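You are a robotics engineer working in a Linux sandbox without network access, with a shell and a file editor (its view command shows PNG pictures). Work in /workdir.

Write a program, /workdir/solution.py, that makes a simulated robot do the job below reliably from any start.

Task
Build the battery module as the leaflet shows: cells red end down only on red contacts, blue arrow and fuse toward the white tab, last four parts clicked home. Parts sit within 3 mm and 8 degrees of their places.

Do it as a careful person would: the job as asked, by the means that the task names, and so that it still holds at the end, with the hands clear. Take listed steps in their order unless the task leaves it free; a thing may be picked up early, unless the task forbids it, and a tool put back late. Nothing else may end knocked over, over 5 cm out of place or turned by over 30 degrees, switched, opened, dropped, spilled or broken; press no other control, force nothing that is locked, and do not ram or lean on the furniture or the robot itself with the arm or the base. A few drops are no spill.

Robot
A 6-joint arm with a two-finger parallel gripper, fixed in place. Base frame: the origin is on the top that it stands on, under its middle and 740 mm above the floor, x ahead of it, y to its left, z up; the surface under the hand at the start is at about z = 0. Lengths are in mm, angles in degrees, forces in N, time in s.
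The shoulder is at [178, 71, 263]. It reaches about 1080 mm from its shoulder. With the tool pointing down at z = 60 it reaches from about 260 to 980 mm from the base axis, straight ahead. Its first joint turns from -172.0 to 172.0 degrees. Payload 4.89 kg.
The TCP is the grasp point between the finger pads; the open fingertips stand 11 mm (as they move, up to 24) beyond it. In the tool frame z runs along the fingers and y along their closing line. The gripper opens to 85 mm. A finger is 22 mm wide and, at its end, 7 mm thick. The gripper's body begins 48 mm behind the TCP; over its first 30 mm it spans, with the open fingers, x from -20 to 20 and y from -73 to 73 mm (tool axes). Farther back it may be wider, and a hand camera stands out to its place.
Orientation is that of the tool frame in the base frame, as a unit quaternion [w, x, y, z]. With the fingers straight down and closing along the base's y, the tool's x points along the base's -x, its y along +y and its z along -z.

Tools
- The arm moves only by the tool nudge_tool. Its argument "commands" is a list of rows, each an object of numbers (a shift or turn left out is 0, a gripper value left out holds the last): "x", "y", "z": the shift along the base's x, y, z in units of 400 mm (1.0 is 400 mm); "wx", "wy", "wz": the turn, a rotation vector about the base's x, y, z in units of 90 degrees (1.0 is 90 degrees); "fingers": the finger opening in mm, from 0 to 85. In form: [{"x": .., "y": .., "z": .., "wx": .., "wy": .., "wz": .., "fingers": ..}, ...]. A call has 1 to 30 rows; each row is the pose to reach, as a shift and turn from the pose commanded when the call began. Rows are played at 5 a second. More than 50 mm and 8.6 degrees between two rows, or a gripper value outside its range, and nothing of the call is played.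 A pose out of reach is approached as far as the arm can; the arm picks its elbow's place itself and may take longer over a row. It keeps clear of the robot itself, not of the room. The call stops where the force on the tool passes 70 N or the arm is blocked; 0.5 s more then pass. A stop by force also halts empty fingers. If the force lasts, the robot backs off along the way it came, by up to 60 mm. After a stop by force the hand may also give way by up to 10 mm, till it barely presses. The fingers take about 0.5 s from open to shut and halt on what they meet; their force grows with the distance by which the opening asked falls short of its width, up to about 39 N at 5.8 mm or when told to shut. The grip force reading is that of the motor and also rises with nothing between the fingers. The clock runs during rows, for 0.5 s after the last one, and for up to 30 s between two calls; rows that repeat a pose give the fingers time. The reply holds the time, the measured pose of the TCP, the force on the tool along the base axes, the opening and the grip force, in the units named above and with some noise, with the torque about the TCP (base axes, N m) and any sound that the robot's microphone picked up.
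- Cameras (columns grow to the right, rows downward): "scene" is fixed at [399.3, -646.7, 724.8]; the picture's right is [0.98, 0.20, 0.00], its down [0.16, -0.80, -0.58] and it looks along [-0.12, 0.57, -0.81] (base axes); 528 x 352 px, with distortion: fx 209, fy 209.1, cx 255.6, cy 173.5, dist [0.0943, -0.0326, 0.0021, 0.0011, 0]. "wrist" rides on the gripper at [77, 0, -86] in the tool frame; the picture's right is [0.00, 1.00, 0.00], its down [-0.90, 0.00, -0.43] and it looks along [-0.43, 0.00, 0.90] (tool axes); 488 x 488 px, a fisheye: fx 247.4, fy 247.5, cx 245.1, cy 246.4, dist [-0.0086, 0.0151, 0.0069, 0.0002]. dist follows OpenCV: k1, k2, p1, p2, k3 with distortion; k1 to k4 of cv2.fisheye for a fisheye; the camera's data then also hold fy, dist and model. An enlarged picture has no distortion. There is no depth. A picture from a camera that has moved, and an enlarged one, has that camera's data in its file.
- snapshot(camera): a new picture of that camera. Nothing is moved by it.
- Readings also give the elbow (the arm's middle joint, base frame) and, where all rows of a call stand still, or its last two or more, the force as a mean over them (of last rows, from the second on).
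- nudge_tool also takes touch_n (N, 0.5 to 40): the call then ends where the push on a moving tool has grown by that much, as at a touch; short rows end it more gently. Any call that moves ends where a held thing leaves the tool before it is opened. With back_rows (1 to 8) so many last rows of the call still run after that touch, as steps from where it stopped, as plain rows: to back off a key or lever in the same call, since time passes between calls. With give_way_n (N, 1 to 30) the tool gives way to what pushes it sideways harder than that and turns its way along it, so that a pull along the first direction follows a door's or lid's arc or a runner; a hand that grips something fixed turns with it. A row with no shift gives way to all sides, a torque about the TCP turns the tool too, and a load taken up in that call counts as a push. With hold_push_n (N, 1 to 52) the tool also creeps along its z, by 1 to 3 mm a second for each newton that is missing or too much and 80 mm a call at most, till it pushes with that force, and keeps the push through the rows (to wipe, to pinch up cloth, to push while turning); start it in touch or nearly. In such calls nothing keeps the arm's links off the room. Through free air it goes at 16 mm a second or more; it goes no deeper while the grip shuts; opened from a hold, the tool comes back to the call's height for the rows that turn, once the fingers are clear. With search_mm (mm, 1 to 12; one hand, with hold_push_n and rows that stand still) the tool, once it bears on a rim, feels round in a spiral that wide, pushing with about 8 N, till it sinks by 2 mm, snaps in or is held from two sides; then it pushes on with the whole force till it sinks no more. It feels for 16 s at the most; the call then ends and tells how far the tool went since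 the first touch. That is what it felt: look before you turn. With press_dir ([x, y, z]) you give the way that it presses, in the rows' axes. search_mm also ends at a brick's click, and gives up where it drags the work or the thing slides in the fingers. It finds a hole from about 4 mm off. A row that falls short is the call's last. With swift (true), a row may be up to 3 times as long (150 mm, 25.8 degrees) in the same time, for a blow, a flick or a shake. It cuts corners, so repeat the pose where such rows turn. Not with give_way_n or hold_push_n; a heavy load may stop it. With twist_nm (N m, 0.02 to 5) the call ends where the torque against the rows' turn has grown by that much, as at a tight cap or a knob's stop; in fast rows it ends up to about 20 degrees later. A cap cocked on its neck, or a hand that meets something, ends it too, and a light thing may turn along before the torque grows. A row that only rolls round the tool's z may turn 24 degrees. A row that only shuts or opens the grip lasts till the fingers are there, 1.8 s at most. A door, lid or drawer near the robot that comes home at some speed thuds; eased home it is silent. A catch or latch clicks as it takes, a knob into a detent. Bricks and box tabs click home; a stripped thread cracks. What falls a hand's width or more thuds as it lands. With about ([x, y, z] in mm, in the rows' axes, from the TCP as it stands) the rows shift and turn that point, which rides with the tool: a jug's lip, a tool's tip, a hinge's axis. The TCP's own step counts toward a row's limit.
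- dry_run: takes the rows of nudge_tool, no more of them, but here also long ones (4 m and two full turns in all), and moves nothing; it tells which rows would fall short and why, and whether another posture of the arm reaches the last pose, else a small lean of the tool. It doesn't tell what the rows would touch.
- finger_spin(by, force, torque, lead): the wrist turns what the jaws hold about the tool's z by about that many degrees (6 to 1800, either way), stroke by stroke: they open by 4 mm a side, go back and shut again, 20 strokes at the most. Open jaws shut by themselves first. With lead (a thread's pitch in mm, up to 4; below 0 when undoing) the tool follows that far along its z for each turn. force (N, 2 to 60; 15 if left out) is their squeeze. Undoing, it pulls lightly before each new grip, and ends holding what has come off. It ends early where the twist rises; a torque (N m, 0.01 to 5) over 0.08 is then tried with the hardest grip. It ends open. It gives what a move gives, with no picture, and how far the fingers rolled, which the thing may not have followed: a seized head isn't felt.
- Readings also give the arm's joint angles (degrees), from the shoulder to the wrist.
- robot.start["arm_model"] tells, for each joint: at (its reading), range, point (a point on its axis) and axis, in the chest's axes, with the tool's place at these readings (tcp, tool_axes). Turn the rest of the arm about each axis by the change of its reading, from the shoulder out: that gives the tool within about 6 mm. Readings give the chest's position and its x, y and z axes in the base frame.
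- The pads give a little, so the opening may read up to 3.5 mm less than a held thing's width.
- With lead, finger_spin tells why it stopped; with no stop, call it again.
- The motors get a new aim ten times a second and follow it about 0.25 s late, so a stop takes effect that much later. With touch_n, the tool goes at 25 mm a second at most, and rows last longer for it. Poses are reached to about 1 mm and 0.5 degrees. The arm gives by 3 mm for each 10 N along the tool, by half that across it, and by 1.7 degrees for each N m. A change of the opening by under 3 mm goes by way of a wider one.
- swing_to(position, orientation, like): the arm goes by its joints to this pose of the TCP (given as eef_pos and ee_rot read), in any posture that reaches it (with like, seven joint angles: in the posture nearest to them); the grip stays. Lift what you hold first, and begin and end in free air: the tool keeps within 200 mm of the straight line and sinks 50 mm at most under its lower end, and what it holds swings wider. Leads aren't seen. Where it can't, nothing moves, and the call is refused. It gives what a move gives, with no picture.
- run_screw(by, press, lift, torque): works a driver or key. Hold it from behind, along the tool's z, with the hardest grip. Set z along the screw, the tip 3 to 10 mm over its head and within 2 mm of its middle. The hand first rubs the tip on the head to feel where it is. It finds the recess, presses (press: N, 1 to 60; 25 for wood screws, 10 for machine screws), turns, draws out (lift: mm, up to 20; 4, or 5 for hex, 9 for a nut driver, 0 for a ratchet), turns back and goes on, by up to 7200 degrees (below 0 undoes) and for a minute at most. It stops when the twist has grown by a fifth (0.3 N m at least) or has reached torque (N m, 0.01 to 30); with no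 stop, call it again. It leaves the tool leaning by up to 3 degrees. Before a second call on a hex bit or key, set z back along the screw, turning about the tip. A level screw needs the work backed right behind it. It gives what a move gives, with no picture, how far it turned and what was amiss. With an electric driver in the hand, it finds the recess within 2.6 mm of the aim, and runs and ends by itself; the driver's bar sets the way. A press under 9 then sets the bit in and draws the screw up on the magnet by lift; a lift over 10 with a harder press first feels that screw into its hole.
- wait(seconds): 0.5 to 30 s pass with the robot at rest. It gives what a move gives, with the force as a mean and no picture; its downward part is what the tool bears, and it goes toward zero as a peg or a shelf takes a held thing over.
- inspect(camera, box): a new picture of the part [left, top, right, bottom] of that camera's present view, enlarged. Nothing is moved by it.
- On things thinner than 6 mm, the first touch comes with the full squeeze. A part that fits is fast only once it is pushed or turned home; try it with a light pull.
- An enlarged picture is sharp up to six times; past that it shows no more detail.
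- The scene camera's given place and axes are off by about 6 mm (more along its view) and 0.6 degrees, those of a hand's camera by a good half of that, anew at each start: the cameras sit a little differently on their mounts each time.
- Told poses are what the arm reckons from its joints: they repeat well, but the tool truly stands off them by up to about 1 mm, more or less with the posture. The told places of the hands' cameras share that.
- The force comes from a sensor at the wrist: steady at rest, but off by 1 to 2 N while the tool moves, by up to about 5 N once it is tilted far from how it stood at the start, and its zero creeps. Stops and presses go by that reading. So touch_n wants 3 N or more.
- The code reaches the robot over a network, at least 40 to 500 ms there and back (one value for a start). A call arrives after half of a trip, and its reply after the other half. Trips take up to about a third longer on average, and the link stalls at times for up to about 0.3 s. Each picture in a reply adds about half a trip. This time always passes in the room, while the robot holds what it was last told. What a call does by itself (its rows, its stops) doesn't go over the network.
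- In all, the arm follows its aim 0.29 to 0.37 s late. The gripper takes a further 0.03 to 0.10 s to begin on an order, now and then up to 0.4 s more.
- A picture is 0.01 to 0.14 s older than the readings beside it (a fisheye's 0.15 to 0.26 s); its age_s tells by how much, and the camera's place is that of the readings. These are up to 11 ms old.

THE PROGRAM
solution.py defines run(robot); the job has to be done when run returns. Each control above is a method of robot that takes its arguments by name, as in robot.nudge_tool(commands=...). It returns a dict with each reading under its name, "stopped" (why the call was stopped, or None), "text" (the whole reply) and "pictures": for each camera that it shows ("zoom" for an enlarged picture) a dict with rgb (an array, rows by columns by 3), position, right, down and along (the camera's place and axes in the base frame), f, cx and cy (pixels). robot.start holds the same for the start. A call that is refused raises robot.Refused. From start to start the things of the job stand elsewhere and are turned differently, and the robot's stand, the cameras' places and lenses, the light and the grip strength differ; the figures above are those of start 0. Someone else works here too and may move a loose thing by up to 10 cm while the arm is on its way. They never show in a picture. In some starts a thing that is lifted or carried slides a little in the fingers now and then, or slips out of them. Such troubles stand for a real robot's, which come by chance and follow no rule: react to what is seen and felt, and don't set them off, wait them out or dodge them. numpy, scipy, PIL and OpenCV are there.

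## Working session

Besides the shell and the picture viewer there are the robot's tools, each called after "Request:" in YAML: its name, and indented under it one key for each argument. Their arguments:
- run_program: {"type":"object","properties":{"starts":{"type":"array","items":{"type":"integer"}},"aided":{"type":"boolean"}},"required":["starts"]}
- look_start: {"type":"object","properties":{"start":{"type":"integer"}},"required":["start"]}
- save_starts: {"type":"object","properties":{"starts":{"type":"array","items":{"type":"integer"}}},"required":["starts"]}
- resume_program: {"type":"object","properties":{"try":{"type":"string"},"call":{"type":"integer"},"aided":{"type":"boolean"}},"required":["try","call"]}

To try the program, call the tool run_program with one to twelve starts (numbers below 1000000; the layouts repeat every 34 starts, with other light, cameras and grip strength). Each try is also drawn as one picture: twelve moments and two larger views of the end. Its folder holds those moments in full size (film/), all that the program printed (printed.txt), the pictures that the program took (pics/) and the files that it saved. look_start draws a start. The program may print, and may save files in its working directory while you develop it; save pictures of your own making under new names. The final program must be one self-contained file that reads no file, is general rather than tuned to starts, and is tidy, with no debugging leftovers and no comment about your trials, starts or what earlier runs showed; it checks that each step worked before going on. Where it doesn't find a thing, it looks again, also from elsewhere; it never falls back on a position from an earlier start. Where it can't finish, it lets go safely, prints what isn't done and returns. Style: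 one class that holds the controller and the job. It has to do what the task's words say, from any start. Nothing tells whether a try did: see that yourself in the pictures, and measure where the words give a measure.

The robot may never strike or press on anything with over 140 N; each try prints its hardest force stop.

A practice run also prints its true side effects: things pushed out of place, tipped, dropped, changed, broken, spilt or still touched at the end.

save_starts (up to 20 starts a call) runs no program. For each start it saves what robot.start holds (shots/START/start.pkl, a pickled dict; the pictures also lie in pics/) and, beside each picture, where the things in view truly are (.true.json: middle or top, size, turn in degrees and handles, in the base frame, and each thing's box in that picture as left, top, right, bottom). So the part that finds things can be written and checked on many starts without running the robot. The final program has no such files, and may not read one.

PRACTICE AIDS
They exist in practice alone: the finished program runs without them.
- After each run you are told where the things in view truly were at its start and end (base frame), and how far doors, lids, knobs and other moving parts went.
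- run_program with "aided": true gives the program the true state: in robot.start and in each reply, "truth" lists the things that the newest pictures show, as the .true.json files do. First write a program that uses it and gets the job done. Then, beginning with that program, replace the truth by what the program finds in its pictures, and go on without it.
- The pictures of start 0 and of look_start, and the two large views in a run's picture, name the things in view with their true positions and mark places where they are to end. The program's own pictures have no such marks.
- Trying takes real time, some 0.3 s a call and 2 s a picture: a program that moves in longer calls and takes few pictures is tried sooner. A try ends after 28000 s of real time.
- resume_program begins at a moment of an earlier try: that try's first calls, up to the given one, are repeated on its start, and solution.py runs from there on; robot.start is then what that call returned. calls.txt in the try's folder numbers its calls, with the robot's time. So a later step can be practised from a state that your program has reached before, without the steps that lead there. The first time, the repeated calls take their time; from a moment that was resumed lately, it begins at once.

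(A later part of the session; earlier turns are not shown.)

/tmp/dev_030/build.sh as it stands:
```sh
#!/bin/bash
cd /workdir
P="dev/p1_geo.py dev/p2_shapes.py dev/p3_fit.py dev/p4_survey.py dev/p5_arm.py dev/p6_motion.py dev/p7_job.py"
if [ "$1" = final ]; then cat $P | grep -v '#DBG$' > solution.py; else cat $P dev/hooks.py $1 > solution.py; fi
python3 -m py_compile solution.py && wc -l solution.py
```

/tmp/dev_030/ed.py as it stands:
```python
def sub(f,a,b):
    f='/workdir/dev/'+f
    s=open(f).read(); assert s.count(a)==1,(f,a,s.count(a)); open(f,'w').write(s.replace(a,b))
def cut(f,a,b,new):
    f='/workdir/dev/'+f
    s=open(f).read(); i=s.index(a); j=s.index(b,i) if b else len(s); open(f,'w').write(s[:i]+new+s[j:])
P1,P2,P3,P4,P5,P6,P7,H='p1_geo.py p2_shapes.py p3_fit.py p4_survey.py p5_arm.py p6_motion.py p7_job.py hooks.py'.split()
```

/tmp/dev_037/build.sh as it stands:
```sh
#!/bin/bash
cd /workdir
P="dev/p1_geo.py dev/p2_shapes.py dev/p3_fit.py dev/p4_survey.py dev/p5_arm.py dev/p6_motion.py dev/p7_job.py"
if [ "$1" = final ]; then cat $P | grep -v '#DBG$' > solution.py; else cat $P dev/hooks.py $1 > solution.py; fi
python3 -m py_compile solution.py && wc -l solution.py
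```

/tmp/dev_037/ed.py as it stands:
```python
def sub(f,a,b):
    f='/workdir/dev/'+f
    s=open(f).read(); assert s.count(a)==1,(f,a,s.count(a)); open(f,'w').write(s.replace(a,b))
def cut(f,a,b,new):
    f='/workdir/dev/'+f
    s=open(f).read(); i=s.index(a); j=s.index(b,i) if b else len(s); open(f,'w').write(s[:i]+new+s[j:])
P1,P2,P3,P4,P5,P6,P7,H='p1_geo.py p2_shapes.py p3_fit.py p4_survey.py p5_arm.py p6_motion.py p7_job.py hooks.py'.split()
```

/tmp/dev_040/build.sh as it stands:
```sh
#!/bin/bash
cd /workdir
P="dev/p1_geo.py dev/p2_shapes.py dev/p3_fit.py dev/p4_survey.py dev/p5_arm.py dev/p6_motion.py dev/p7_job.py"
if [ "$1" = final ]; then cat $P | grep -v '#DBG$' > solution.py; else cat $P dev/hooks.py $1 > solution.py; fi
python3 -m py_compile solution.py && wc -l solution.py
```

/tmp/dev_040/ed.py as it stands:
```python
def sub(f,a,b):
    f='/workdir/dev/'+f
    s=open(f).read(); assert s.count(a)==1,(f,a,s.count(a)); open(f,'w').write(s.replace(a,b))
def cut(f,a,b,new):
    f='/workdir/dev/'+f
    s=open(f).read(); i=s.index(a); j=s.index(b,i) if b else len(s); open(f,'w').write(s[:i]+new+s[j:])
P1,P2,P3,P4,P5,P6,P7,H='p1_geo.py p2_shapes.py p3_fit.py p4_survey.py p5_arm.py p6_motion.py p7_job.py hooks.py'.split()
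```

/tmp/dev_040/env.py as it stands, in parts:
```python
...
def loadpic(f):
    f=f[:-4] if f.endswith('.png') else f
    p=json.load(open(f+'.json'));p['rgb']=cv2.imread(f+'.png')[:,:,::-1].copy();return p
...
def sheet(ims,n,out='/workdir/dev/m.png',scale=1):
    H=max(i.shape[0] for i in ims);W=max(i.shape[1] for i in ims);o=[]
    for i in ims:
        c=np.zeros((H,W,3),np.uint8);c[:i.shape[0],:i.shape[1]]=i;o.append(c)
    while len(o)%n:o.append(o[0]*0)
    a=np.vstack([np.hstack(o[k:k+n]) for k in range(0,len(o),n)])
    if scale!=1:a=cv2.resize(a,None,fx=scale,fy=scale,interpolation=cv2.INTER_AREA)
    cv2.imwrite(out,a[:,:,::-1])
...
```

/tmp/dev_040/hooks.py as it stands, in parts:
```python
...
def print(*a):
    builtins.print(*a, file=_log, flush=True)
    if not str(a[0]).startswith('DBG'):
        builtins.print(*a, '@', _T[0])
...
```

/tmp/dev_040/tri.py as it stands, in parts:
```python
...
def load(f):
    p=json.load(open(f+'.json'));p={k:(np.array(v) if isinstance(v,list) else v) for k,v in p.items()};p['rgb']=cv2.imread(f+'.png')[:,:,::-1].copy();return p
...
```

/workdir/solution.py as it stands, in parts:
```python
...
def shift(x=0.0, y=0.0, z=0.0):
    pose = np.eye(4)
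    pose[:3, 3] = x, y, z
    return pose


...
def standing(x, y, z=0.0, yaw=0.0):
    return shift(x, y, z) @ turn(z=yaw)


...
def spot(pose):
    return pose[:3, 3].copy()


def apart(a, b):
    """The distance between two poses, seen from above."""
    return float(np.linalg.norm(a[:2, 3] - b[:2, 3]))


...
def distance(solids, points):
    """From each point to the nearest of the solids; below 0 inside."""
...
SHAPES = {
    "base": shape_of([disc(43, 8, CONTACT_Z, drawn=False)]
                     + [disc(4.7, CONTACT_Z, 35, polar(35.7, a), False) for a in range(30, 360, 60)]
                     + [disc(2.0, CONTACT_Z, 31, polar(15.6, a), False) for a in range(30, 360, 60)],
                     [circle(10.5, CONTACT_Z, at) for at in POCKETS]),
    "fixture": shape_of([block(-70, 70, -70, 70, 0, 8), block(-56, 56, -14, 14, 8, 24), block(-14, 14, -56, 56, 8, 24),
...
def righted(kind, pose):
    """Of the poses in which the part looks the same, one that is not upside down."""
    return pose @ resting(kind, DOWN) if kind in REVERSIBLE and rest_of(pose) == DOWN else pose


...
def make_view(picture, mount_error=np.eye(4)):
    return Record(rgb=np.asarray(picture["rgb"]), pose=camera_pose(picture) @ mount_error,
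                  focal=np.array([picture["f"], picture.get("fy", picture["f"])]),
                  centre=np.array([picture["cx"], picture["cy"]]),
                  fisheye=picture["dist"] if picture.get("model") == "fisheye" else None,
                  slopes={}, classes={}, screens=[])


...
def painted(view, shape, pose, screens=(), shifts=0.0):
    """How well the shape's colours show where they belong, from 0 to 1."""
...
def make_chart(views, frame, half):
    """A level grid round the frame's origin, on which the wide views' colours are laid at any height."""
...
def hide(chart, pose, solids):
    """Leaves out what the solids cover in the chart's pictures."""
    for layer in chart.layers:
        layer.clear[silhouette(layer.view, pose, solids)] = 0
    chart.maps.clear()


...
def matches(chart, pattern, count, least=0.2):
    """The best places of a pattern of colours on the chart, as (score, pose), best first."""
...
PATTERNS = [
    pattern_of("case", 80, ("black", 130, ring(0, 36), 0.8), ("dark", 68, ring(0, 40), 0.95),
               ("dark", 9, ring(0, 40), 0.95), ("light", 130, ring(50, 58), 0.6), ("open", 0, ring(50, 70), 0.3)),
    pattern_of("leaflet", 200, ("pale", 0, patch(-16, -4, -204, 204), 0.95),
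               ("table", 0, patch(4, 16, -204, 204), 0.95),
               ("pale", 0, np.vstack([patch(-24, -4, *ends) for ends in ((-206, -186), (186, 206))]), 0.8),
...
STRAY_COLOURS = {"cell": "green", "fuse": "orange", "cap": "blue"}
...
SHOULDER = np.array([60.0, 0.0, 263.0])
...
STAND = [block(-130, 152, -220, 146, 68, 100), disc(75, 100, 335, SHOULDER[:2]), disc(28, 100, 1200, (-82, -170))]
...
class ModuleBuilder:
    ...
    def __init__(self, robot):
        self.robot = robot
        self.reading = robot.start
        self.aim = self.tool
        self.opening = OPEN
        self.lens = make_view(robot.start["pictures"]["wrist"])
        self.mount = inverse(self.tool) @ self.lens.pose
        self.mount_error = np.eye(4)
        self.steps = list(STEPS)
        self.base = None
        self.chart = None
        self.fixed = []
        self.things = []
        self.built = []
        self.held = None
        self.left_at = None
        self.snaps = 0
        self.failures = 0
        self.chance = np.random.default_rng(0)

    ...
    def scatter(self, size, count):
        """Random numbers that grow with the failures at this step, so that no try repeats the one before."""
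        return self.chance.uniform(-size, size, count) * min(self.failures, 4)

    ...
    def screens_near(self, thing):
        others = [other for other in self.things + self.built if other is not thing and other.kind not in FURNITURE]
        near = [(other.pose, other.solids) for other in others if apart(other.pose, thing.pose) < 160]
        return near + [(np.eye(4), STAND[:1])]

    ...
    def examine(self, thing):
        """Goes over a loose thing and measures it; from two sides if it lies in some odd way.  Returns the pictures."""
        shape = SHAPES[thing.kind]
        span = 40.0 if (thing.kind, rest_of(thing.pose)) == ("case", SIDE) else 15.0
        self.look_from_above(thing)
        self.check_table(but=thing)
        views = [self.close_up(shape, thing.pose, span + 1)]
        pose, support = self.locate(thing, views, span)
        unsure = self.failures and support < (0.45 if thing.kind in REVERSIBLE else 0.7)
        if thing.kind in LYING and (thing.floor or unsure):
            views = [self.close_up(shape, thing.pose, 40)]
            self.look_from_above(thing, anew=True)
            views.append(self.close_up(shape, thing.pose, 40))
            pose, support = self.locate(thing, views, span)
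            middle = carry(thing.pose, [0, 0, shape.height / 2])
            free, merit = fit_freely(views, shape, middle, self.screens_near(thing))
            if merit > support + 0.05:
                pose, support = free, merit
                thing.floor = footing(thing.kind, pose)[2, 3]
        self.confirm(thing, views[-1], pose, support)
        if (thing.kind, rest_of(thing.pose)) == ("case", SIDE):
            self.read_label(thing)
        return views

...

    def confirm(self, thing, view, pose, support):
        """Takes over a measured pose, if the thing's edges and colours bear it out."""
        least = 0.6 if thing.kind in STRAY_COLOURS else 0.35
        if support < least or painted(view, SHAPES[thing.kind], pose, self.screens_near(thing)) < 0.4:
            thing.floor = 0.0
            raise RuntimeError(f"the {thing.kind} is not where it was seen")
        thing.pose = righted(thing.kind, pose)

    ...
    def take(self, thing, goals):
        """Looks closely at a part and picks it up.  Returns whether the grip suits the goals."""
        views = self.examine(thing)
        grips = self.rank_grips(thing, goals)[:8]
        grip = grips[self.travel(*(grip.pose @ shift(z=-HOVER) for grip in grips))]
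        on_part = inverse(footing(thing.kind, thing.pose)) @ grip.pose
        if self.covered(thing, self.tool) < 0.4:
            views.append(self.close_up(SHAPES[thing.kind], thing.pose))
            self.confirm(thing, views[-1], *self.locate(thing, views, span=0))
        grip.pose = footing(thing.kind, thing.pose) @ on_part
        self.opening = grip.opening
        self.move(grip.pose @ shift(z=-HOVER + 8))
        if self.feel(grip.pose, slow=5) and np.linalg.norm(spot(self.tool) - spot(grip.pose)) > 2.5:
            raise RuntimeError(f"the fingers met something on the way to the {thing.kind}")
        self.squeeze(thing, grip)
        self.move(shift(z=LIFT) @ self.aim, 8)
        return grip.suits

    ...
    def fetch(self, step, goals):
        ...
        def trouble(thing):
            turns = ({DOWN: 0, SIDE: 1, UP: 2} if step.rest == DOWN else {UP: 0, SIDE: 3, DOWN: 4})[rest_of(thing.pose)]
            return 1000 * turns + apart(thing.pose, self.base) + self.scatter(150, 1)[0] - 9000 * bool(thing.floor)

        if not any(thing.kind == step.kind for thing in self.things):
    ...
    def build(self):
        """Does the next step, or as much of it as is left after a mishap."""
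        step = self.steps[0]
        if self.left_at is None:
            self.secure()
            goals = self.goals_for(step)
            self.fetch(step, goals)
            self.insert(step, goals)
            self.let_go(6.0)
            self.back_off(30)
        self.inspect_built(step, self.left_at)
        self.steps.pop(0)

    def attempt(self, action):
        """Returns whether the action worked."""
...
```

View /workdir/dev/m.png

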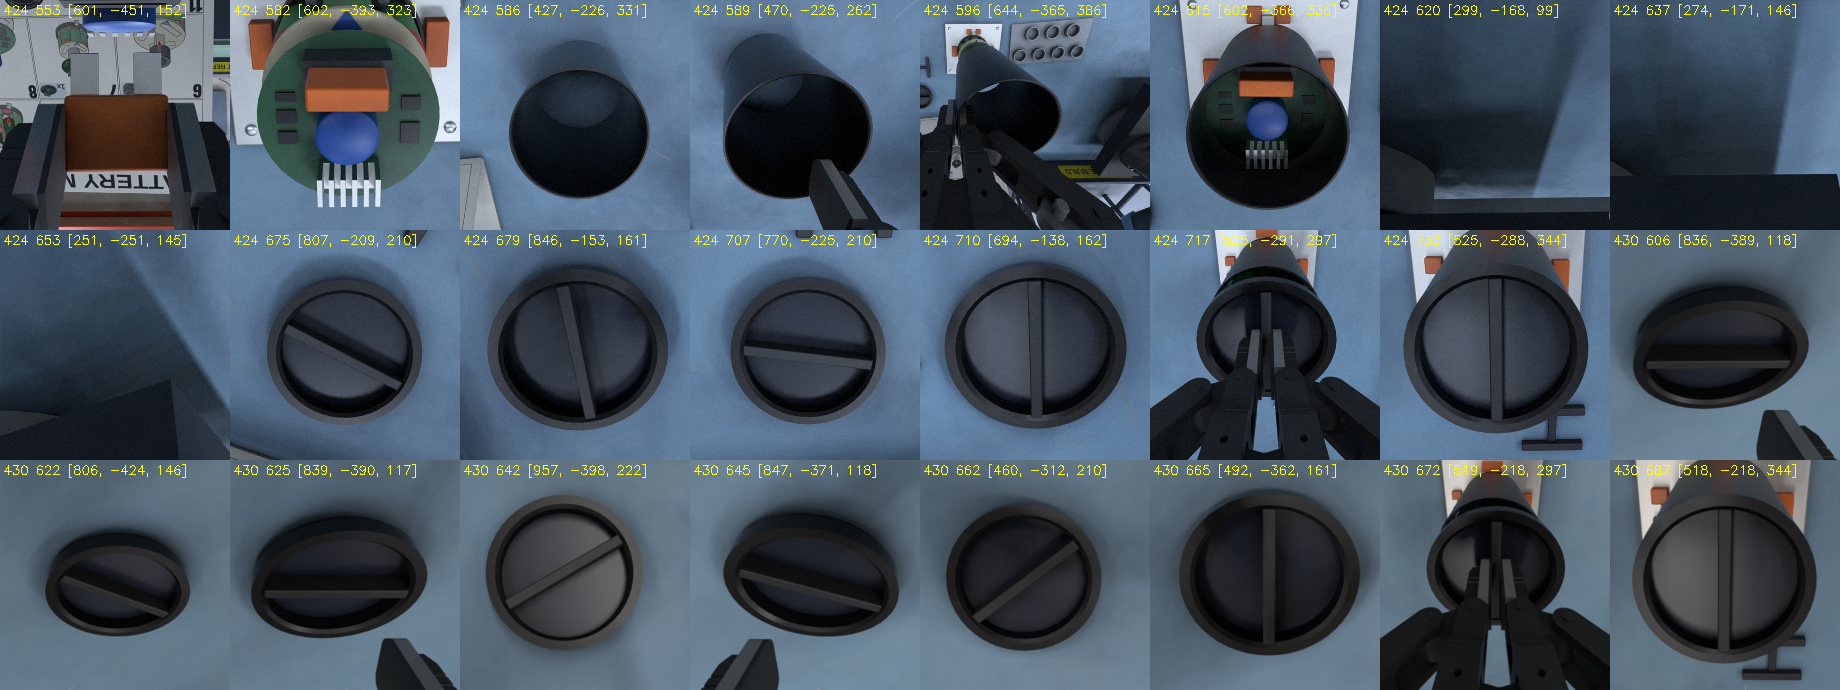

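```bash
cd /workdir && sed -n '/^def matches/,/^def /p' solution.py | head -40; sed -n '/^def find_things/,/^def /p' solution.py; sed -n '/    def take_stock/,/    def locate/p' solution.py; sed -n '/^def hide/,/^def /p' solution.py; sed -n 705,748p solution.py; grep -n "^STAND" -A2 solution.py
```

```text
def matches(chart, pattern, count, least=0.2):
    """The best places of a pattern of colours on the chart, as (score, pose), best first."""
    best, yaws = np.zeros(chart.points.shape[:2]), np.zeros(chart.points.shape[:2])
    for yaw in pattern.yaws:
        score = 1.0
        for colour, z, points, enough in pattern.patches:
            cells = np.round(points @ turn(z=yaw)[:2, :2].T / GRID).astype(int)
            reach = np.abs(cells).max()
            kernel = np.zeros((2 * reach + 1,) * 2, np.float32)
            np.add.at(kernel, tuple((cells + reach).T), 1.0 / len(cells))
            mean = cv2.filter2D(chart_map(chart, colour, z), -1, kernel, borderType=cv2.BORDER_CONSTANT)
            value = mean[..., 0] / np.maximum(mean[..., 1], 0.5)
            score = score * (np.minimum(value / enough, 1.0) * 0.9 + 0.1 * value)
        yaws[score > best] = yaw
        best = np.maximum(best, score)
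    best[np.linalg.norm(chart.points[..., :2] - SHOULDER[:2], axis=-1) < 170] = 0
    found = []
    while len(found) < count and best.max() > least:
        at = np.unravel_index(best.argmax(), best.shape)
        found.append((float(best[at]), standing(*chart.points[at][:2], 0, bearing(chart.frame[:3, 0]) + yaws[at])))
        best[np.linalg.norm(chart.points - chart.points[at], axis=-1) < pattern.spacing] = 0
    return found


def frame_of(half_x, half_y, inner, outer):
def find_things(chart, wanted, least=0.6, patterns=PATTERNS):
    """Up to so many things of each kind.  Each one that is found is hidden from the search for the next."""
    things = []
    for pattern in patterns:
        count = wanted.get(pattern.kind, 0) - sum(thing.kind == pattern.kind for thing in things)
        if pattern.kind == "bus plate":
            hide(chart, chart.frame, SHAPES["fixture"].solids)
        for _, place in matches(chart, pattern, count, least) if count > 0 else ():
            things.append(thing_at(pattern.kind, place @ resting(pattern.kind, pattern.rest), pattern))
            hide(chart, things[-1].pose, things[-1].solids)
    return things


def find_stray(chart, kind, known):
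    def take_stock(self, views):
        """Finds the parts that are not built in yet, and what else stands on the table."""
        astray = [thing for thing in self.things if thing.floor]
        known = self.fixed + astray + ([self.held] if self.held else [])
        wanted = Counter([step.kind for step in self.steps] + list(FURNITURE)) - Counter(thing.kind for thing in known)
        leaflets = [thing for thing in self.fixed if thing.kind == "leaflet"]
        self.chart = make_chart(views, self.base, CHART_SIZE)
        hide(self.chart, np.eye(4), STAND)
        hide(self.chart, self.base, SHAPES["fixture"].solids[1:])
        for thing in leaflets + astray + self.built:
            hide(self.chart, thing.pose, thing.solids)
        found = find_things(self.chart, wanted, 0.6 if self.failures < 3 else 0.45)
        self.fixed = [thing_at("fixture", self.base)] + leaflets + [thing for thing in found if thing.kind == "leaflet"]
        self.things = astray + [thing for thing in found if thing.kind != "leaflet"]

    def survey(self, views=()):
        """Looks the table over, from more places as long as a tall thing or the next part is missing."""
        views, needed = list(views), {"cell", "case", *(step.kind for step in self.steps[:1])}
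        for count in range(3, len(LOOKOUTS) + 1, 2):
            if len(views) < count:
                places = [carry(self.base, [*place, 0])[:2] + self.scatter(15, 2)
                          for place in LOOKOUTS[len(views):count]]
                for place in sorted(places, key=lambda place: np.linalg.norm(place - self.aim[:2, 3])):
                    views.append(self.overview(place, bearing(self.base[:3, 0])))
                self.take_stock(views)
            found = self.things + ([self.held] if self.held else [])
            missing = Counter(step.kind for step in self.steps) - Counter(thing.kind for thing in found)
            if count > min(self.failures, 8) and len(self.fixed) > 1 and not needed & set(missing):
                return
        chart = make_chart(views, self.base, CHART_SIZE)
        for thing in self.fixed + self.things:
            if thing.kind in ("leaflet", "board", "cell"):
                hide(chart, thing.pose, thing.solids)
        known = self.fixed + self.things + self.built
        strays = [find_stray(chart, kind, known) for kind in missing if kind in STRAY_COLOURS]
        self.things += [stray for stray in strays if stray] + find_things(self.chart, missing, patterns=FALLEN)

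    def check_table(self, but=None):
        """Makes sure that the loose things near the hand still lie where they did."""
        view = self.snapshot()
        for thing in self.things:
            if thing is not but and thing.kind not in FURNITURE and thing.pattern:
                colour, z, flat, _ = thing.pattern.patches[0]
                points = carry(upright(footing(thing.kind, thing.pose)), [[x, y, z] for x, y in flat[::7]])
                eye, pixels = spot(view.pose), project(view, points)
                screens = self.screens_near(thing) + view.screens
                seen = (unit(eye - points)[:, 2] > 0.6) & (np.linalg.norm(pixels - view.centre, axis=1) < view.focal[0])
                seen &= within(view, pixels) & ~hidden(points, eye, screens)
                if seen.mean() > 0.9 and sample(colour_classes(view)[colour], pixels[seen]).max() < 0.3:
                    raise RuntimeError(f"the {thing.kind} has been moved")

    def locate(self, thing, views, span):
def hide(chart, pose, solids):
    """Leaves out what the solids cover in the chart's pictures."""
    for layer in chart.layers:
        layer.clear[silhouette(layer.view, pose, solids)] = 0
    chart.maps.clear()


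def chart_map(chart, colour, z):


BASE_PATTERN = pattern_of(
    "fixture", 80, ("red", 16, np.vstack([ring(0, 8, at) for at in POCKETS[:6:2]]), 0.9),
    ("orange", 16, np.vstack([ring(0, 5, polar(52, a)) for a in (90, 180, 270)]), 0.8),
    ("white", 9, np.vstack([ring(0, 14, polar(72, a)) for a in (45, 135, 225, 315)]), 0.8), yaws=range(0, 360, 10))
PATTERNS = [
    pattern_of("case", 80, ("black", 130, ring(0, 36), 0.8), ("dark", 68, ring(0, 40), 0.95),
               ("dark", 9, ring(0, 40), 0.95), ("light", 130, ring(50, 58), 0.6), ("open", 0, ring(50, 70), 0.3)),
    pattern_of("leaflet", 200, ("pale", 0, patch(-16, -4, -204, 204), 0.95),
               ("table", 0, patch(4, 16, -204, 204), 0.95),
               ("pale", 0, np.vstack([patch(-24, -4, *ends) for ends in ((-206, -186), (186, 206))]), 0.8),
               ("table", 0, np.vstack([patch(-16, 0, *ends) for ends in ((-240, -220), (220, 240))]), 0.7),
               yaws=range(-30, 31, 2)),
    pattern_of("cell", 24, ("red", 68, ring(6, 11), 0.8), ("cell", 45, ring(6, 10), 0.8),
               ("cell", 16, ring(6, 10), 0.6)),
    pattern_of("cell", 24, ("green", 16, patch(-29, 13, -9, 9), 0.85), ("red", 16, patch(21, 30, -9, 9), 0.7),
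               ("bare", 16, np.vstack([patch(-29, 13, *ends) for ends in ((-22, -17), (17, 22))]), 0.9),
               yaws=range(0, 360, 15), rest=SIDE),
    pattern_of("board", 70, ("green", 9, ring(0, 36), 0.55), ("green", 9, ring(28, 36), 0.6),
               ("bare", 9, ring(46, 54), 0.9)),
    pattern_of("cell", 24, ("pale", 68, ring(0, 8), 0.7), ("green", 24, ring(0, 10), 0.3),
               ("cell", 9, ring(0, 10), 0.3), ("bare", 68, ring(18, 22), 0.7), rest=DOWN),
    pattern_of("fuse", 24, ("orange", 9, ring(0, 10), 0.8), rest=SIDE),
    pattern_of("cap", 24, ("blue", 16, ring(0, 10), 0.8), ("open", 9, ring(22, 30), 0.6)),
    pattern_of("bus plate", 70, ("white", 9, ring(14, 37), 0.85), ("table", 9, ring(46, 54), 0.8)),
    pattern_of("lid", 80, ("dark", 9, ring(0, 39), 0.95), ("open", 9, ring(49, 58), 0.85)),
    pattern_of("rack", 100, ("pale", 9, frame_of(105, 55, -12, -3), 0.85), ("table", 0, frame_of(105, 55, 5, 14), 0.9),
               yaws=range(0, 180, 6)),
    pattern_of("fuse block", 40, ("white", 9, frame_of(25, 20, -12, -3), 0.85),
               ("table", 0, frame_of(25, 20, 6, 12), 0.85), yaws=range(0, 180, 15)),
    pattern_of("rest", 40, ("dark", 9, np.vstack([patch(x - 1.5, x + 1.5, -27, 27) for x in (-20, 20)]), 0.85),
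               ("table", 0, np.vstack([patch(-9, 9, *ends) for ends in ((-27, -12), (12, 27))]), 0.8),
               yaws=range(0, 180, 15)),
    pattern_of("sleeve", 30, ("dark", 24, ring(0, 5), 0.6), ("light", 24, ring(12, 15), 0.8),
               ("pale", 24, ring(11, 14), 0.25), ("table", 9, ring(24, 32), 0.8)),
]
FALLEN = [
    pattern_of("case", 80, ("dark", 68, patch(-60, 60, -27, 27), 0.85), ("dark", 45, patch(-60, 60, -36, 36), 0.85),
               ("light", 68, frame_of(68, 43, 12, 24), 0.7), yaws=range(0, 180, 15), rest=SIDE),
    pattern_of("sleeve", 30, ("taken", 24, ring(0, 11), 0.9), ("table", 9, ring(27, 35), 0.8), rest=SIDE)]
STRAY_COLOURS = {"cell": "green", "fuse": "orange", "cap": "blue"}


787:STAND = [block(-130, 152, -220, 146, 68, 100), disc(75, 100, 335, SHOULDER[:2]), disc(28, 100, 1200, (-82, -170))]
788-OPEN = 85.0
789-GIVE = 0.2  # mm for each N across the tool
```

```bash
cd /workdir && ls runs/040_start424/pics | grep json | sed 's/.json//' | sort -n | awk -F_ '$1>614 && $1<680' | tr '\n' ' '; echo; sed -n '/    def take_picture/,/    def look_from_above/p' solution.py; cat dev/env.py | head -30
```

```text
615_zoom 619_wrist 620_zoom 625_wrist 628_wrist 631_wrist 636_wrist 637_zoom 642_wrist 645_wrist 648_wrist 652_wrist 653_zoom 659_wrist 662_wrist 665_wrist 668_wrist 671_wrist 674_wrist 675_zoom 679_zoom 
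    def take_picture(self, picture):
        view = make_view(picture, self.mount_error)
        view.screens = [(self.tool, finger_solids(self.gap))]
        return view

    def snapshot(self):
        view = self.take_picture(self.ask("snapshot", camera="wrist")["pictures"]["wrist"])
        if self.held:
            view.screens.append((self.tool @ self.held.in_hand, self.held.solids))
        return view

    def close_up(self, shape, pose, margin=8.0):
        """An enlarged picture of the place where this shape should be."""
        points = carry(pose, np.vstack([rim for solid in shape.solids for rim in (solid.lower, solid.upper)]))
        self.lens.pose = self.tool @ self.mount @ self.mount_error
        pixels = project(self.lens, points)
        nearest = np.linalg.norm(points - spot(self.lens.pose), axis=1).min()
        half = max(np.ptp(pixels, axis=0).max() / 2 + margin * self.lens.focal[0] / nearest, 30.0)
        size = np.array(self.lens.rgb.shape[1::-1])
        middle = np.clip((pixels.min(axis=0) + pixels.max(axis=0)) / 2, 40, size - 40)
        box = [*np.maximum(middle - half, 0), *np.minimum(middle + half, size)]
        reply = self.ask("inspect", camera="wrist", box=[int(round(edge)) for edge in box])
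        return self.take_picture(reply["pictures"]["zoom"])

    def overview(self, place, facing):
        """A wide picture from high above the place, or from as near to that as the arm gets."""
        middle = SHOULDER[:2] + polar(600, 0.8 * bearing(place - SHOULDER[:2]))
        goals = [hand(*(place + share * (middle - place) + polar(self.mount[0, 3], yaw)), 340, yaw)
                 for share in (0.0, 0.2, 0.4, 0.6) for yaw in facing + np.array([180, 0, 150, 210])]
        if not self.held:
            self.opening = OPEN
        self.travel(*self.with_room(goals))
        return self.snapshot()

    def look_from_above(self, thing, anew=False):
import json,pickle,glob,sys,time
for _f in ('p1_geo','p2_shapes','p3_fit','p4_survey','p5_arm'): exec(open(f'/workdir/dev/{_f}.py').read())
np.set_printoptions(precision=2,suppress=True,linewidth=160)
def loadpic(f):
    f=f[:-4] if f.endswith('.png') else f
    p=json.load(open(f+'.json'));p['rgb']=cv2.imread(f+'.png')[:,:,::-1].copy();return p
def draw(view,shape,pose,screens=(),img=None,col=(255,255,0)):
    a=view.rgb.copy() if img is None else img
    _,px,_,_=outline(view,shape,pose,[*screens,*view.screens])
    for u in px: cv2.circle(a,(int(round(u[0]*16)),int(round(u[1]*16))),12,col,-1,cv2.LINE_AA,4)
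    return a
def sheet(ims,n,out='/workdir/dev/m.png',scale=1):
    H=max(i.shape[0] for i in ims);W=max(i.shape[1] for i in ims);o=[]
    for i in ims:
        c=np.zeros((H,W,3),np.uint8);c[:i.shape[0],:i.shape[1]]=i;o.append(c)
    while len(o)%n:o.append(o[0]*0)
    a=np.vstack([np.hstack(o[k:k+n]) for k in range(0,len(o),n)])
    if scale!=1:a=cv2.resize(a,None,fx=scale,fy=scale,interpolation=cv2.INTER_AREA)
    cv2.imwrite(out,a[:,:,::-1])
def rectify(view,pose,half,ppm=5):
    t=np.arange(-half*ppm,half*ppm+1)/ppm;X,Y=np.meshgrid(t,-t)
    return sample(view.rgb,project(view,carry(pose,np.dstack([X,Y,0*X]))))
def grid(a,half,ppm,step=10):
    a=a.copy()
    for k in range(-int(half//step)*step,int(half)+1,step):
        q=int(round((k+half)*ppm));a[q,::4]=(255,255,0) if k else (255,0,255);a[::4,q]=(255,255,0) if k else (255,0,255)
    return a
def loadd(f):
    d=pickle.load(open(f,'rb'));d['views']=[Record(**w,slopes={},classes={}) for w in d['views']];return d
def sharp(V,sh,p,screens=()):
```

```bash
cd /workdir && cat > dev/t_424.py <<'EOF'
exec(open('/workdir/dev/env.py').read())
base=standing(600,-290,0,-90); ims=[]
for ns in ((625,628,631),(642,645,648),(659,662,665),(659,662,665,668,671)):
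    views=[make_view(loadpic(f'/workdir/runs/040_start424/pics/{n}_wrist')) for n in ns]
    chart=make_chart(views,base,(420,630))
    hide(chart,np.eye(4),STAND); hide(chart,base,SHAPES['fixture'].solids); hide(chart,base@shift(z=24),SHAPES['case'].solids)
    p=[p for p in PATTERNS if p.kind=='lid'][0]
    print([(round(s,2),spot(q)[:2].round().tolist()) for s,q in matches(chart,p,4,0.2)])
    if len(ns)==3 and len(ims)<3: ims+=[v.rgb for v in views]
sheet(ims,3)
EOF
python3 dev/t_424.py; sed -n '/^def colour_classes/,/^def /p' solution.py | head -50
```

```text
[(0.94, [114.0, -170.0]), (0.92, [774.0, -137.0]), (0.53, [1074.0, 7.0]), (0.47, [1173.0, 118.0])]
[(0.95, [114.0, -167.0]), (0.95, [774.0, -137.0]), (0.53, [1065.0, 13.0]), (0.48, [1167.0, 130.0])]
[(1.0, [774.0, -137.0]), (0.91, [108.0, -164.0]), (0.51, [864.0, 16.0]), (0.46, [1020.0, 31.0])]
[(0.99, [774.0, -137.0]), (0.81, [108.0, -170.0]), (0.73, [24.0, -182.0]), (0.47, [864.0, 19.0])]
def colour_classes(view):
    """How well each pixel suits each named colour (0 to 1), judged against the table's blue."""
    if view.classes:
        return view.classes
    rgb = cv2.GaussianBlur(view.rgb.astype(np.float32), (0, 0), 0.7) / table_colour(view) * TABLE_RGB + 1.0
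    share = rgb / TABLE_RGB
    plain = ((np.ptp(share, axis=2) < 0.12) & (np.abs(share[..., 1] - 1) < 0.35)).astype(np.float32)
    light = (cv2.blur(share[..., 1] * plain, (91, 91)) + 0.02) / (cv2.blur(plain, (91, 91)) + 0.02)
    r, g, b = np.moveaxis(rgb / light[..., None], 2, 0)
    warm, yellow = (r - g) / (r + 20), (g - b) / (r + 20)
    classes = {
        "table": ramp(r / b, 0.84, 0.77) * ramp(r / b, 0.48, 0.58) * ramp(g / b, 1.02, 0.95) * ramp(g, 70, 105),
        "red": ramp(warm, 0.08, 0.25) * ramp(yellow, 0.2, 0.1),
        "orange": ramp(warm + yellow, 0.14, 0.22) * ramp(warm, 0.0, 0.05)
        * ramp(yellow, 0.06, 0.13) * ramp(yellow, 0.5, 0.4),
        "green": ramp((g - r) / (g + 10), 0.14, 0.26) * ramp((g - b) / (g + 10), -0.02, 0.08),
        "blue": ramp((b - g) / (b + 20), 0.18, 0.3) * ramp(b, 70, 110),
        "pale": ramp(r / b, 0.78, 0.9) * ramp(r / g, 1.25, 1.12) * ramp(g, 120, 160),
        "white": ramp(r / b, 0.78, 0.88) * ramp(r / g, 1.25, 1.12) * ramp(g, 175, 200),
        "dark": ramp(np.maximum(np.maximum(r, g), b), 150, 105) * ramp(g / b, 1.3, 1.1),
        "black": ramp(np.maximum(np.maximum(r, g), b), 62, 38)}
    classes["cell"] = np.maximum(classes["red"], classes["green"])
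    classes["light"] = 1 - classes["dark"]
    classes["open"] = np.maximum(classes["table"], 0.6 * classes["pale"])
    classes["taken"] = 1 - classes["table"]
    classes["bare"] = 1 - classes["green"]
    view.classes.update({name: values.astype(np.float32) for name, values in classes.items()})
    return view.classes


def silhouette(view, pose, solids, grow=2):
```

View /workdir/dev/m.png

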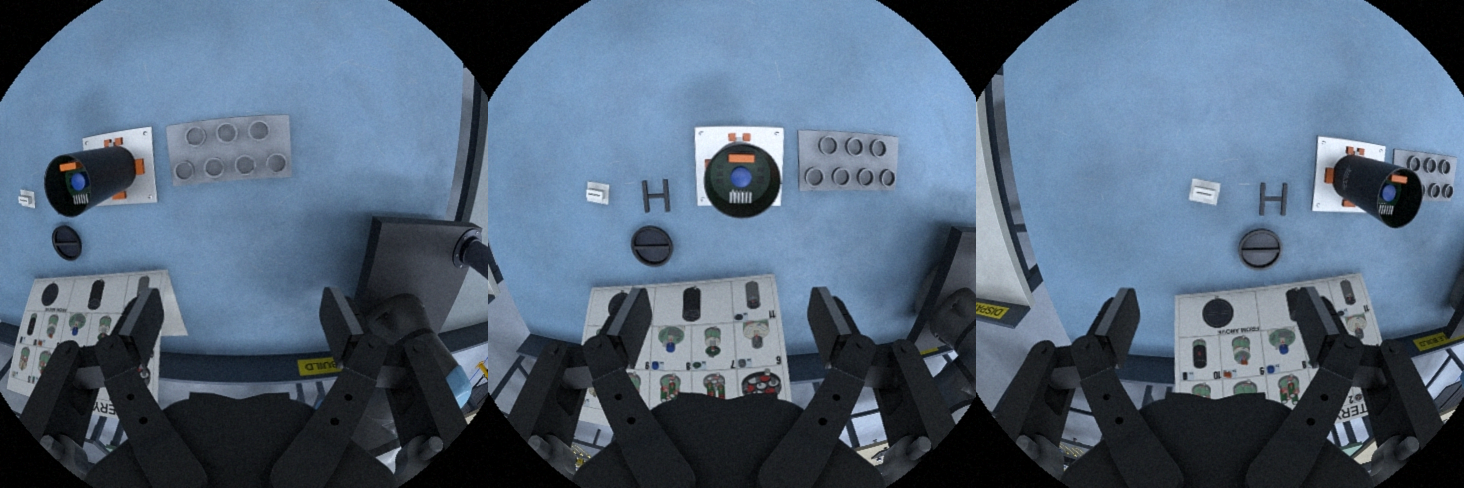

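```bash
cd /workdir && python3 - <<'EOF'
exec(open('/workdir/dev/ed.py').read())
sub(P4, '''    best[np.linalg.norm(chart.points[..., :2] - SHOULDER[:2], axis=-1) < 170] = 0
''', '''    best[np.linalg.norm(chart.points[..., :2] - SHOULDER[:2], axis=-1) < 170] = 0
    best[distance(STAND[:1], chart.points + [0, 0, STAND[0].middle[2]]) < 0] = 0
''')
sub(P6, '''        self.built = []
''', '''        self.decoys = []
        self.built = []
''')
sub(P6, '''        """Finds the parts that are not built in yet, and what else stands on the table."""
''', '''        """Finds the parts that are not built in yet, and what else stands on the table.

        Where close looks keep belying a find, the next best place for that part is taken up as well.
        """
''')
sub(P6, '''        leaflets = [thing for thing in self.fixed if thing.kind == "leaflet"]
''', '''        wanted += Counter(thing.kind for thing in self.decoys[1::2])
        leaflets = [thing for thing in self.fixed if thing.kind == "leaflet"]
''')
cut(P6, '    def confirm(', '        thing.pose = righted(', '''    def confirm(self, thing, views, pose, support):
        """Takes over a measured pose, if the thing's edges and colours bear it out.

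        Glare can spoil the colours in a picture, so with well met edges those of any one picture will do.
        """
        least = 0.6 if thing.kind in STRAY_COLOURS else 0.35
        colours = [painted(view, SHAPES[thing.kind], pose, self.screens_near(thing)) for view in views]
        if support < least or (max(colours) if support > 0.74 else colours[-1]) < 0.4:
            thing.floor = 0.0
            self.decoys.append(thing)
            raise RuntimeError(f"the {thing.kind} is not where it was seen")
''')
sub(P6, "self.confirm(thing, views[-1], pose, support)", "self.confirm(thing, views, pose, support)")
sub(P7, "self.confirm(thing, views[-1], *self.locate", "self.confirm(thing, views, *self.locate")
sub(P7, '''            return 1000 * turns + apart(thing.pose, self.base) + self.scatter(150, 1)[0] - 9000 * bool(thing.floor)
''', '''            belied = sum(apart(thing.pose, decoy.pose) < 25 for decoy in self.decoys)
            way = apart(thing.pose, self.base) + self.scatter(150, 1)[0]
            return 1000 * turns + 1500 * belied + way - 9000 * bool(thing.floor)
''')
sub(P7, '''        self.steps.pop(0)
''', '''        self.steps.pop(0)
        self.decoys = []
''')
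EOF
dev/build.sh final; grep -n "confirm(" solution.py; grep -n "^def make_chart" -A22 solution.py | grep -n points; python3 dev/t_424.py; awk 'length>120' solution.py | wc -l; diff /tmp/final_v1.py solution.py
```

```text
1866 solution.py
1387:        self.confirm(thing, views, pose, support)
1407:    def confirm(self, thing, views, pose, support):
1490:            self.confirm(thing, views, *self.locate(thing, views, span=0))
12:634-    return Record(layers=layers, frame=frame, points=carry(frame, np.dstack([x, y, 0 * x])), maps={})
[(0.92, [774.0, -137.0]), (0.53, [1074.0, 7.0]), (0.48, [153.0, -161.0]), (0.47, [1173.0, 118.0])]
[(0.95, [774.0, -137.0]), (0.53, [1065.0, 13.0]), (0.48, [1167.0, 130.0]), (0.44, [861.0, 16.0])]
[(1.0, [774.0, -137.0]), (0.51, [864.0, 16.0]), (0.46, [1020.0, 31.0]), (0.46, [1104.0, 130.0])]
[(0.99, [774.0, -137.0]), (0.47, [864.0, 19.0]), (0.46, [1104.0, 130.0]), (0.43, [1020.0, 31.0])]
0
687a688
>     best[distance(STAND[:1], chart.points + [0, 0, STAND[0].middle[2]]) < 0] = 0
989a991
>         self.decoys = []
1282c1284,1287
<         """Finds the parts that are not built in yet, and what else stands on the table."""
---
>         """Finds the parts that are not built in yet, and what else stands on the table.
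> 
>         Where close looks keep belying a find, the next best place for that part is taken up as well.
>         """
1285a1291
>         wanted += Counter(thing.kind for thing in self.decoys[1::2])
1381c1387
<         self.confirm(thing, views[-1], pose, support)
---
>         self.confirm(thing, views, pose, support)
1401,1402c1407,1411
<     def confirm(self, thing, view, pose, support):
<         """Takes over a measured pose, if the thing's edges and colours bear it out."""
---
>     def confirm(self, thing, views, pose, support):
>         """Takes over a measured pose, if the thing's edges and colours bear it out.
> 
>         Glare can spoil the colours in a picture, so with well met edges those of any one picture will do.
>         """
1404c1413,1414
<         if support < least or painted(view, SHAPES[thing.kind], pose, self.screens_near(thing)) < 0.4:
---
>         colours = [painted(view, SHAPES[thing.kind], pose, self.screens_near(thing)) for view in views]
>         if support < least or (max(colours) if support > 0.74 else colours[-1]) < 0.4:
1405a1416
>             self.decoys.append(thing)
1479c1490
<             self.confirm(thing, views[-1], *self.locate(thing, views, span=0))
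---
>             self.confirm(thing, views, *self.locate(thing, views, span=0))
1604c1615,1617
<             return 1000 * turns + apart(thing.pose, self.base) + self.scatter(150, 1)[0] - 9000 * bool(thing.floor)
---
>             belied = sum(apart(thing.pose, decoy.pose) < 25 for decoy in self.decoys)
>             way = apart(thing.pose, self.base) + self.scatter(150, 1)[0]
>             return 1000 * turns + 1500 * belied + way - 9000 * bool(thing.floor)
1700a1714
>         A part that snaps in may still stand proud there, as it is pressed home later.
1714c1728,1729
<                 if seen and np.linalg.norm(off[:2]) < (4.5 if under else 3.5) and abs(off[2]) < 3.5 and askew < 7:
---
>                 down = -3.5 < off[2] < (step.slack if step.click else 3.5)
>                 if seen and down and np.linalg.norm(off[:2]) < (4.5 if under else 3.5) and askew < 7:
1745c1760
<         The case, once it is on, comes first; the lid, once it is on, hides all the others.
---
>         The case, once it is on, comes first; the lid, once it is on, hides all but the case's wall.
1755c1770
<                 self.creep(self.aim[2, 3] - 12, step.click + self.failures, self.force)
---
>                 self.creep(self.aim[2, 3] - 15, step.click + self.failures, self.force)
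1757a1773,1774
>         if due[3:] and self.snaps < len(due):
>             self.clasp_case(spot(self.built[-1].pose))
1760a1778,1794
>     def clasp_case(self, lid):
>         """Pushes the case home by its wall, below the lid at that place; a push on the lid does not snap it in.
> 
>         The case is wider than the open fingers, so they clasp it off its middle.
>         """
>         self.opening, snaps = OPEN, self.snaps
>         yaws = leaning(self.aim)[1] + 40.0 * self.failures + np.array([0, 90, -90, 180])
>         self.travel(*(hand(*(lid[:2] - polar(27, yaw)), lid[2] + HOVER, yaw) for yaw in yaws))
>         if not self.feel(shift(z=-HOVER - 8) @ self.aim, 4.0):
>             unloaded = self.force
>             self.set_fingers(74)
>             if self.snaps == snaps:
>                 self.creep(self.tool[2, 3] - 3, 8.0, unloaded)
>                 self.ease_off()
>             self.set_fingers(OPEN)
>         self.back_off(lid[2] + HOVER - self.aim[2, 3])
> 
1772a1807
>         self.decoys = []
```

```bash
cd /workdir && cp solution.py /tmp/final_v2.py && cp -r dev /tmp/dev_057 && python3 - <<'EOF'
import glob,json,numpy as np
best=[]
fs=glob.glob('/workdir/shots/*/pics/*.true.json')+glob.glob('/workdir/shots/*/*.true.json')
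for f in fs:
    d=json.load(open(f)); d=d if isinstance(d,list) else d.get('things',[])
    for t in d:
        c=t.get('centre') or t.get('middle')
        if c: best.append((round(max(-130-c[0],c[0]-152,-220-c[1],c[1]-146)),t['name'],f.split('/')[3]))
print(len(fs),sorted(set(best))[:5])
EOF
```

```text
68 [(5, 'retainer cap', '27'), (12, 'orange fuse', '23'), (19, 'orange fuse', '27'), (21, 'orange fuse', '14'), (28, 'module lid', '11')]
```

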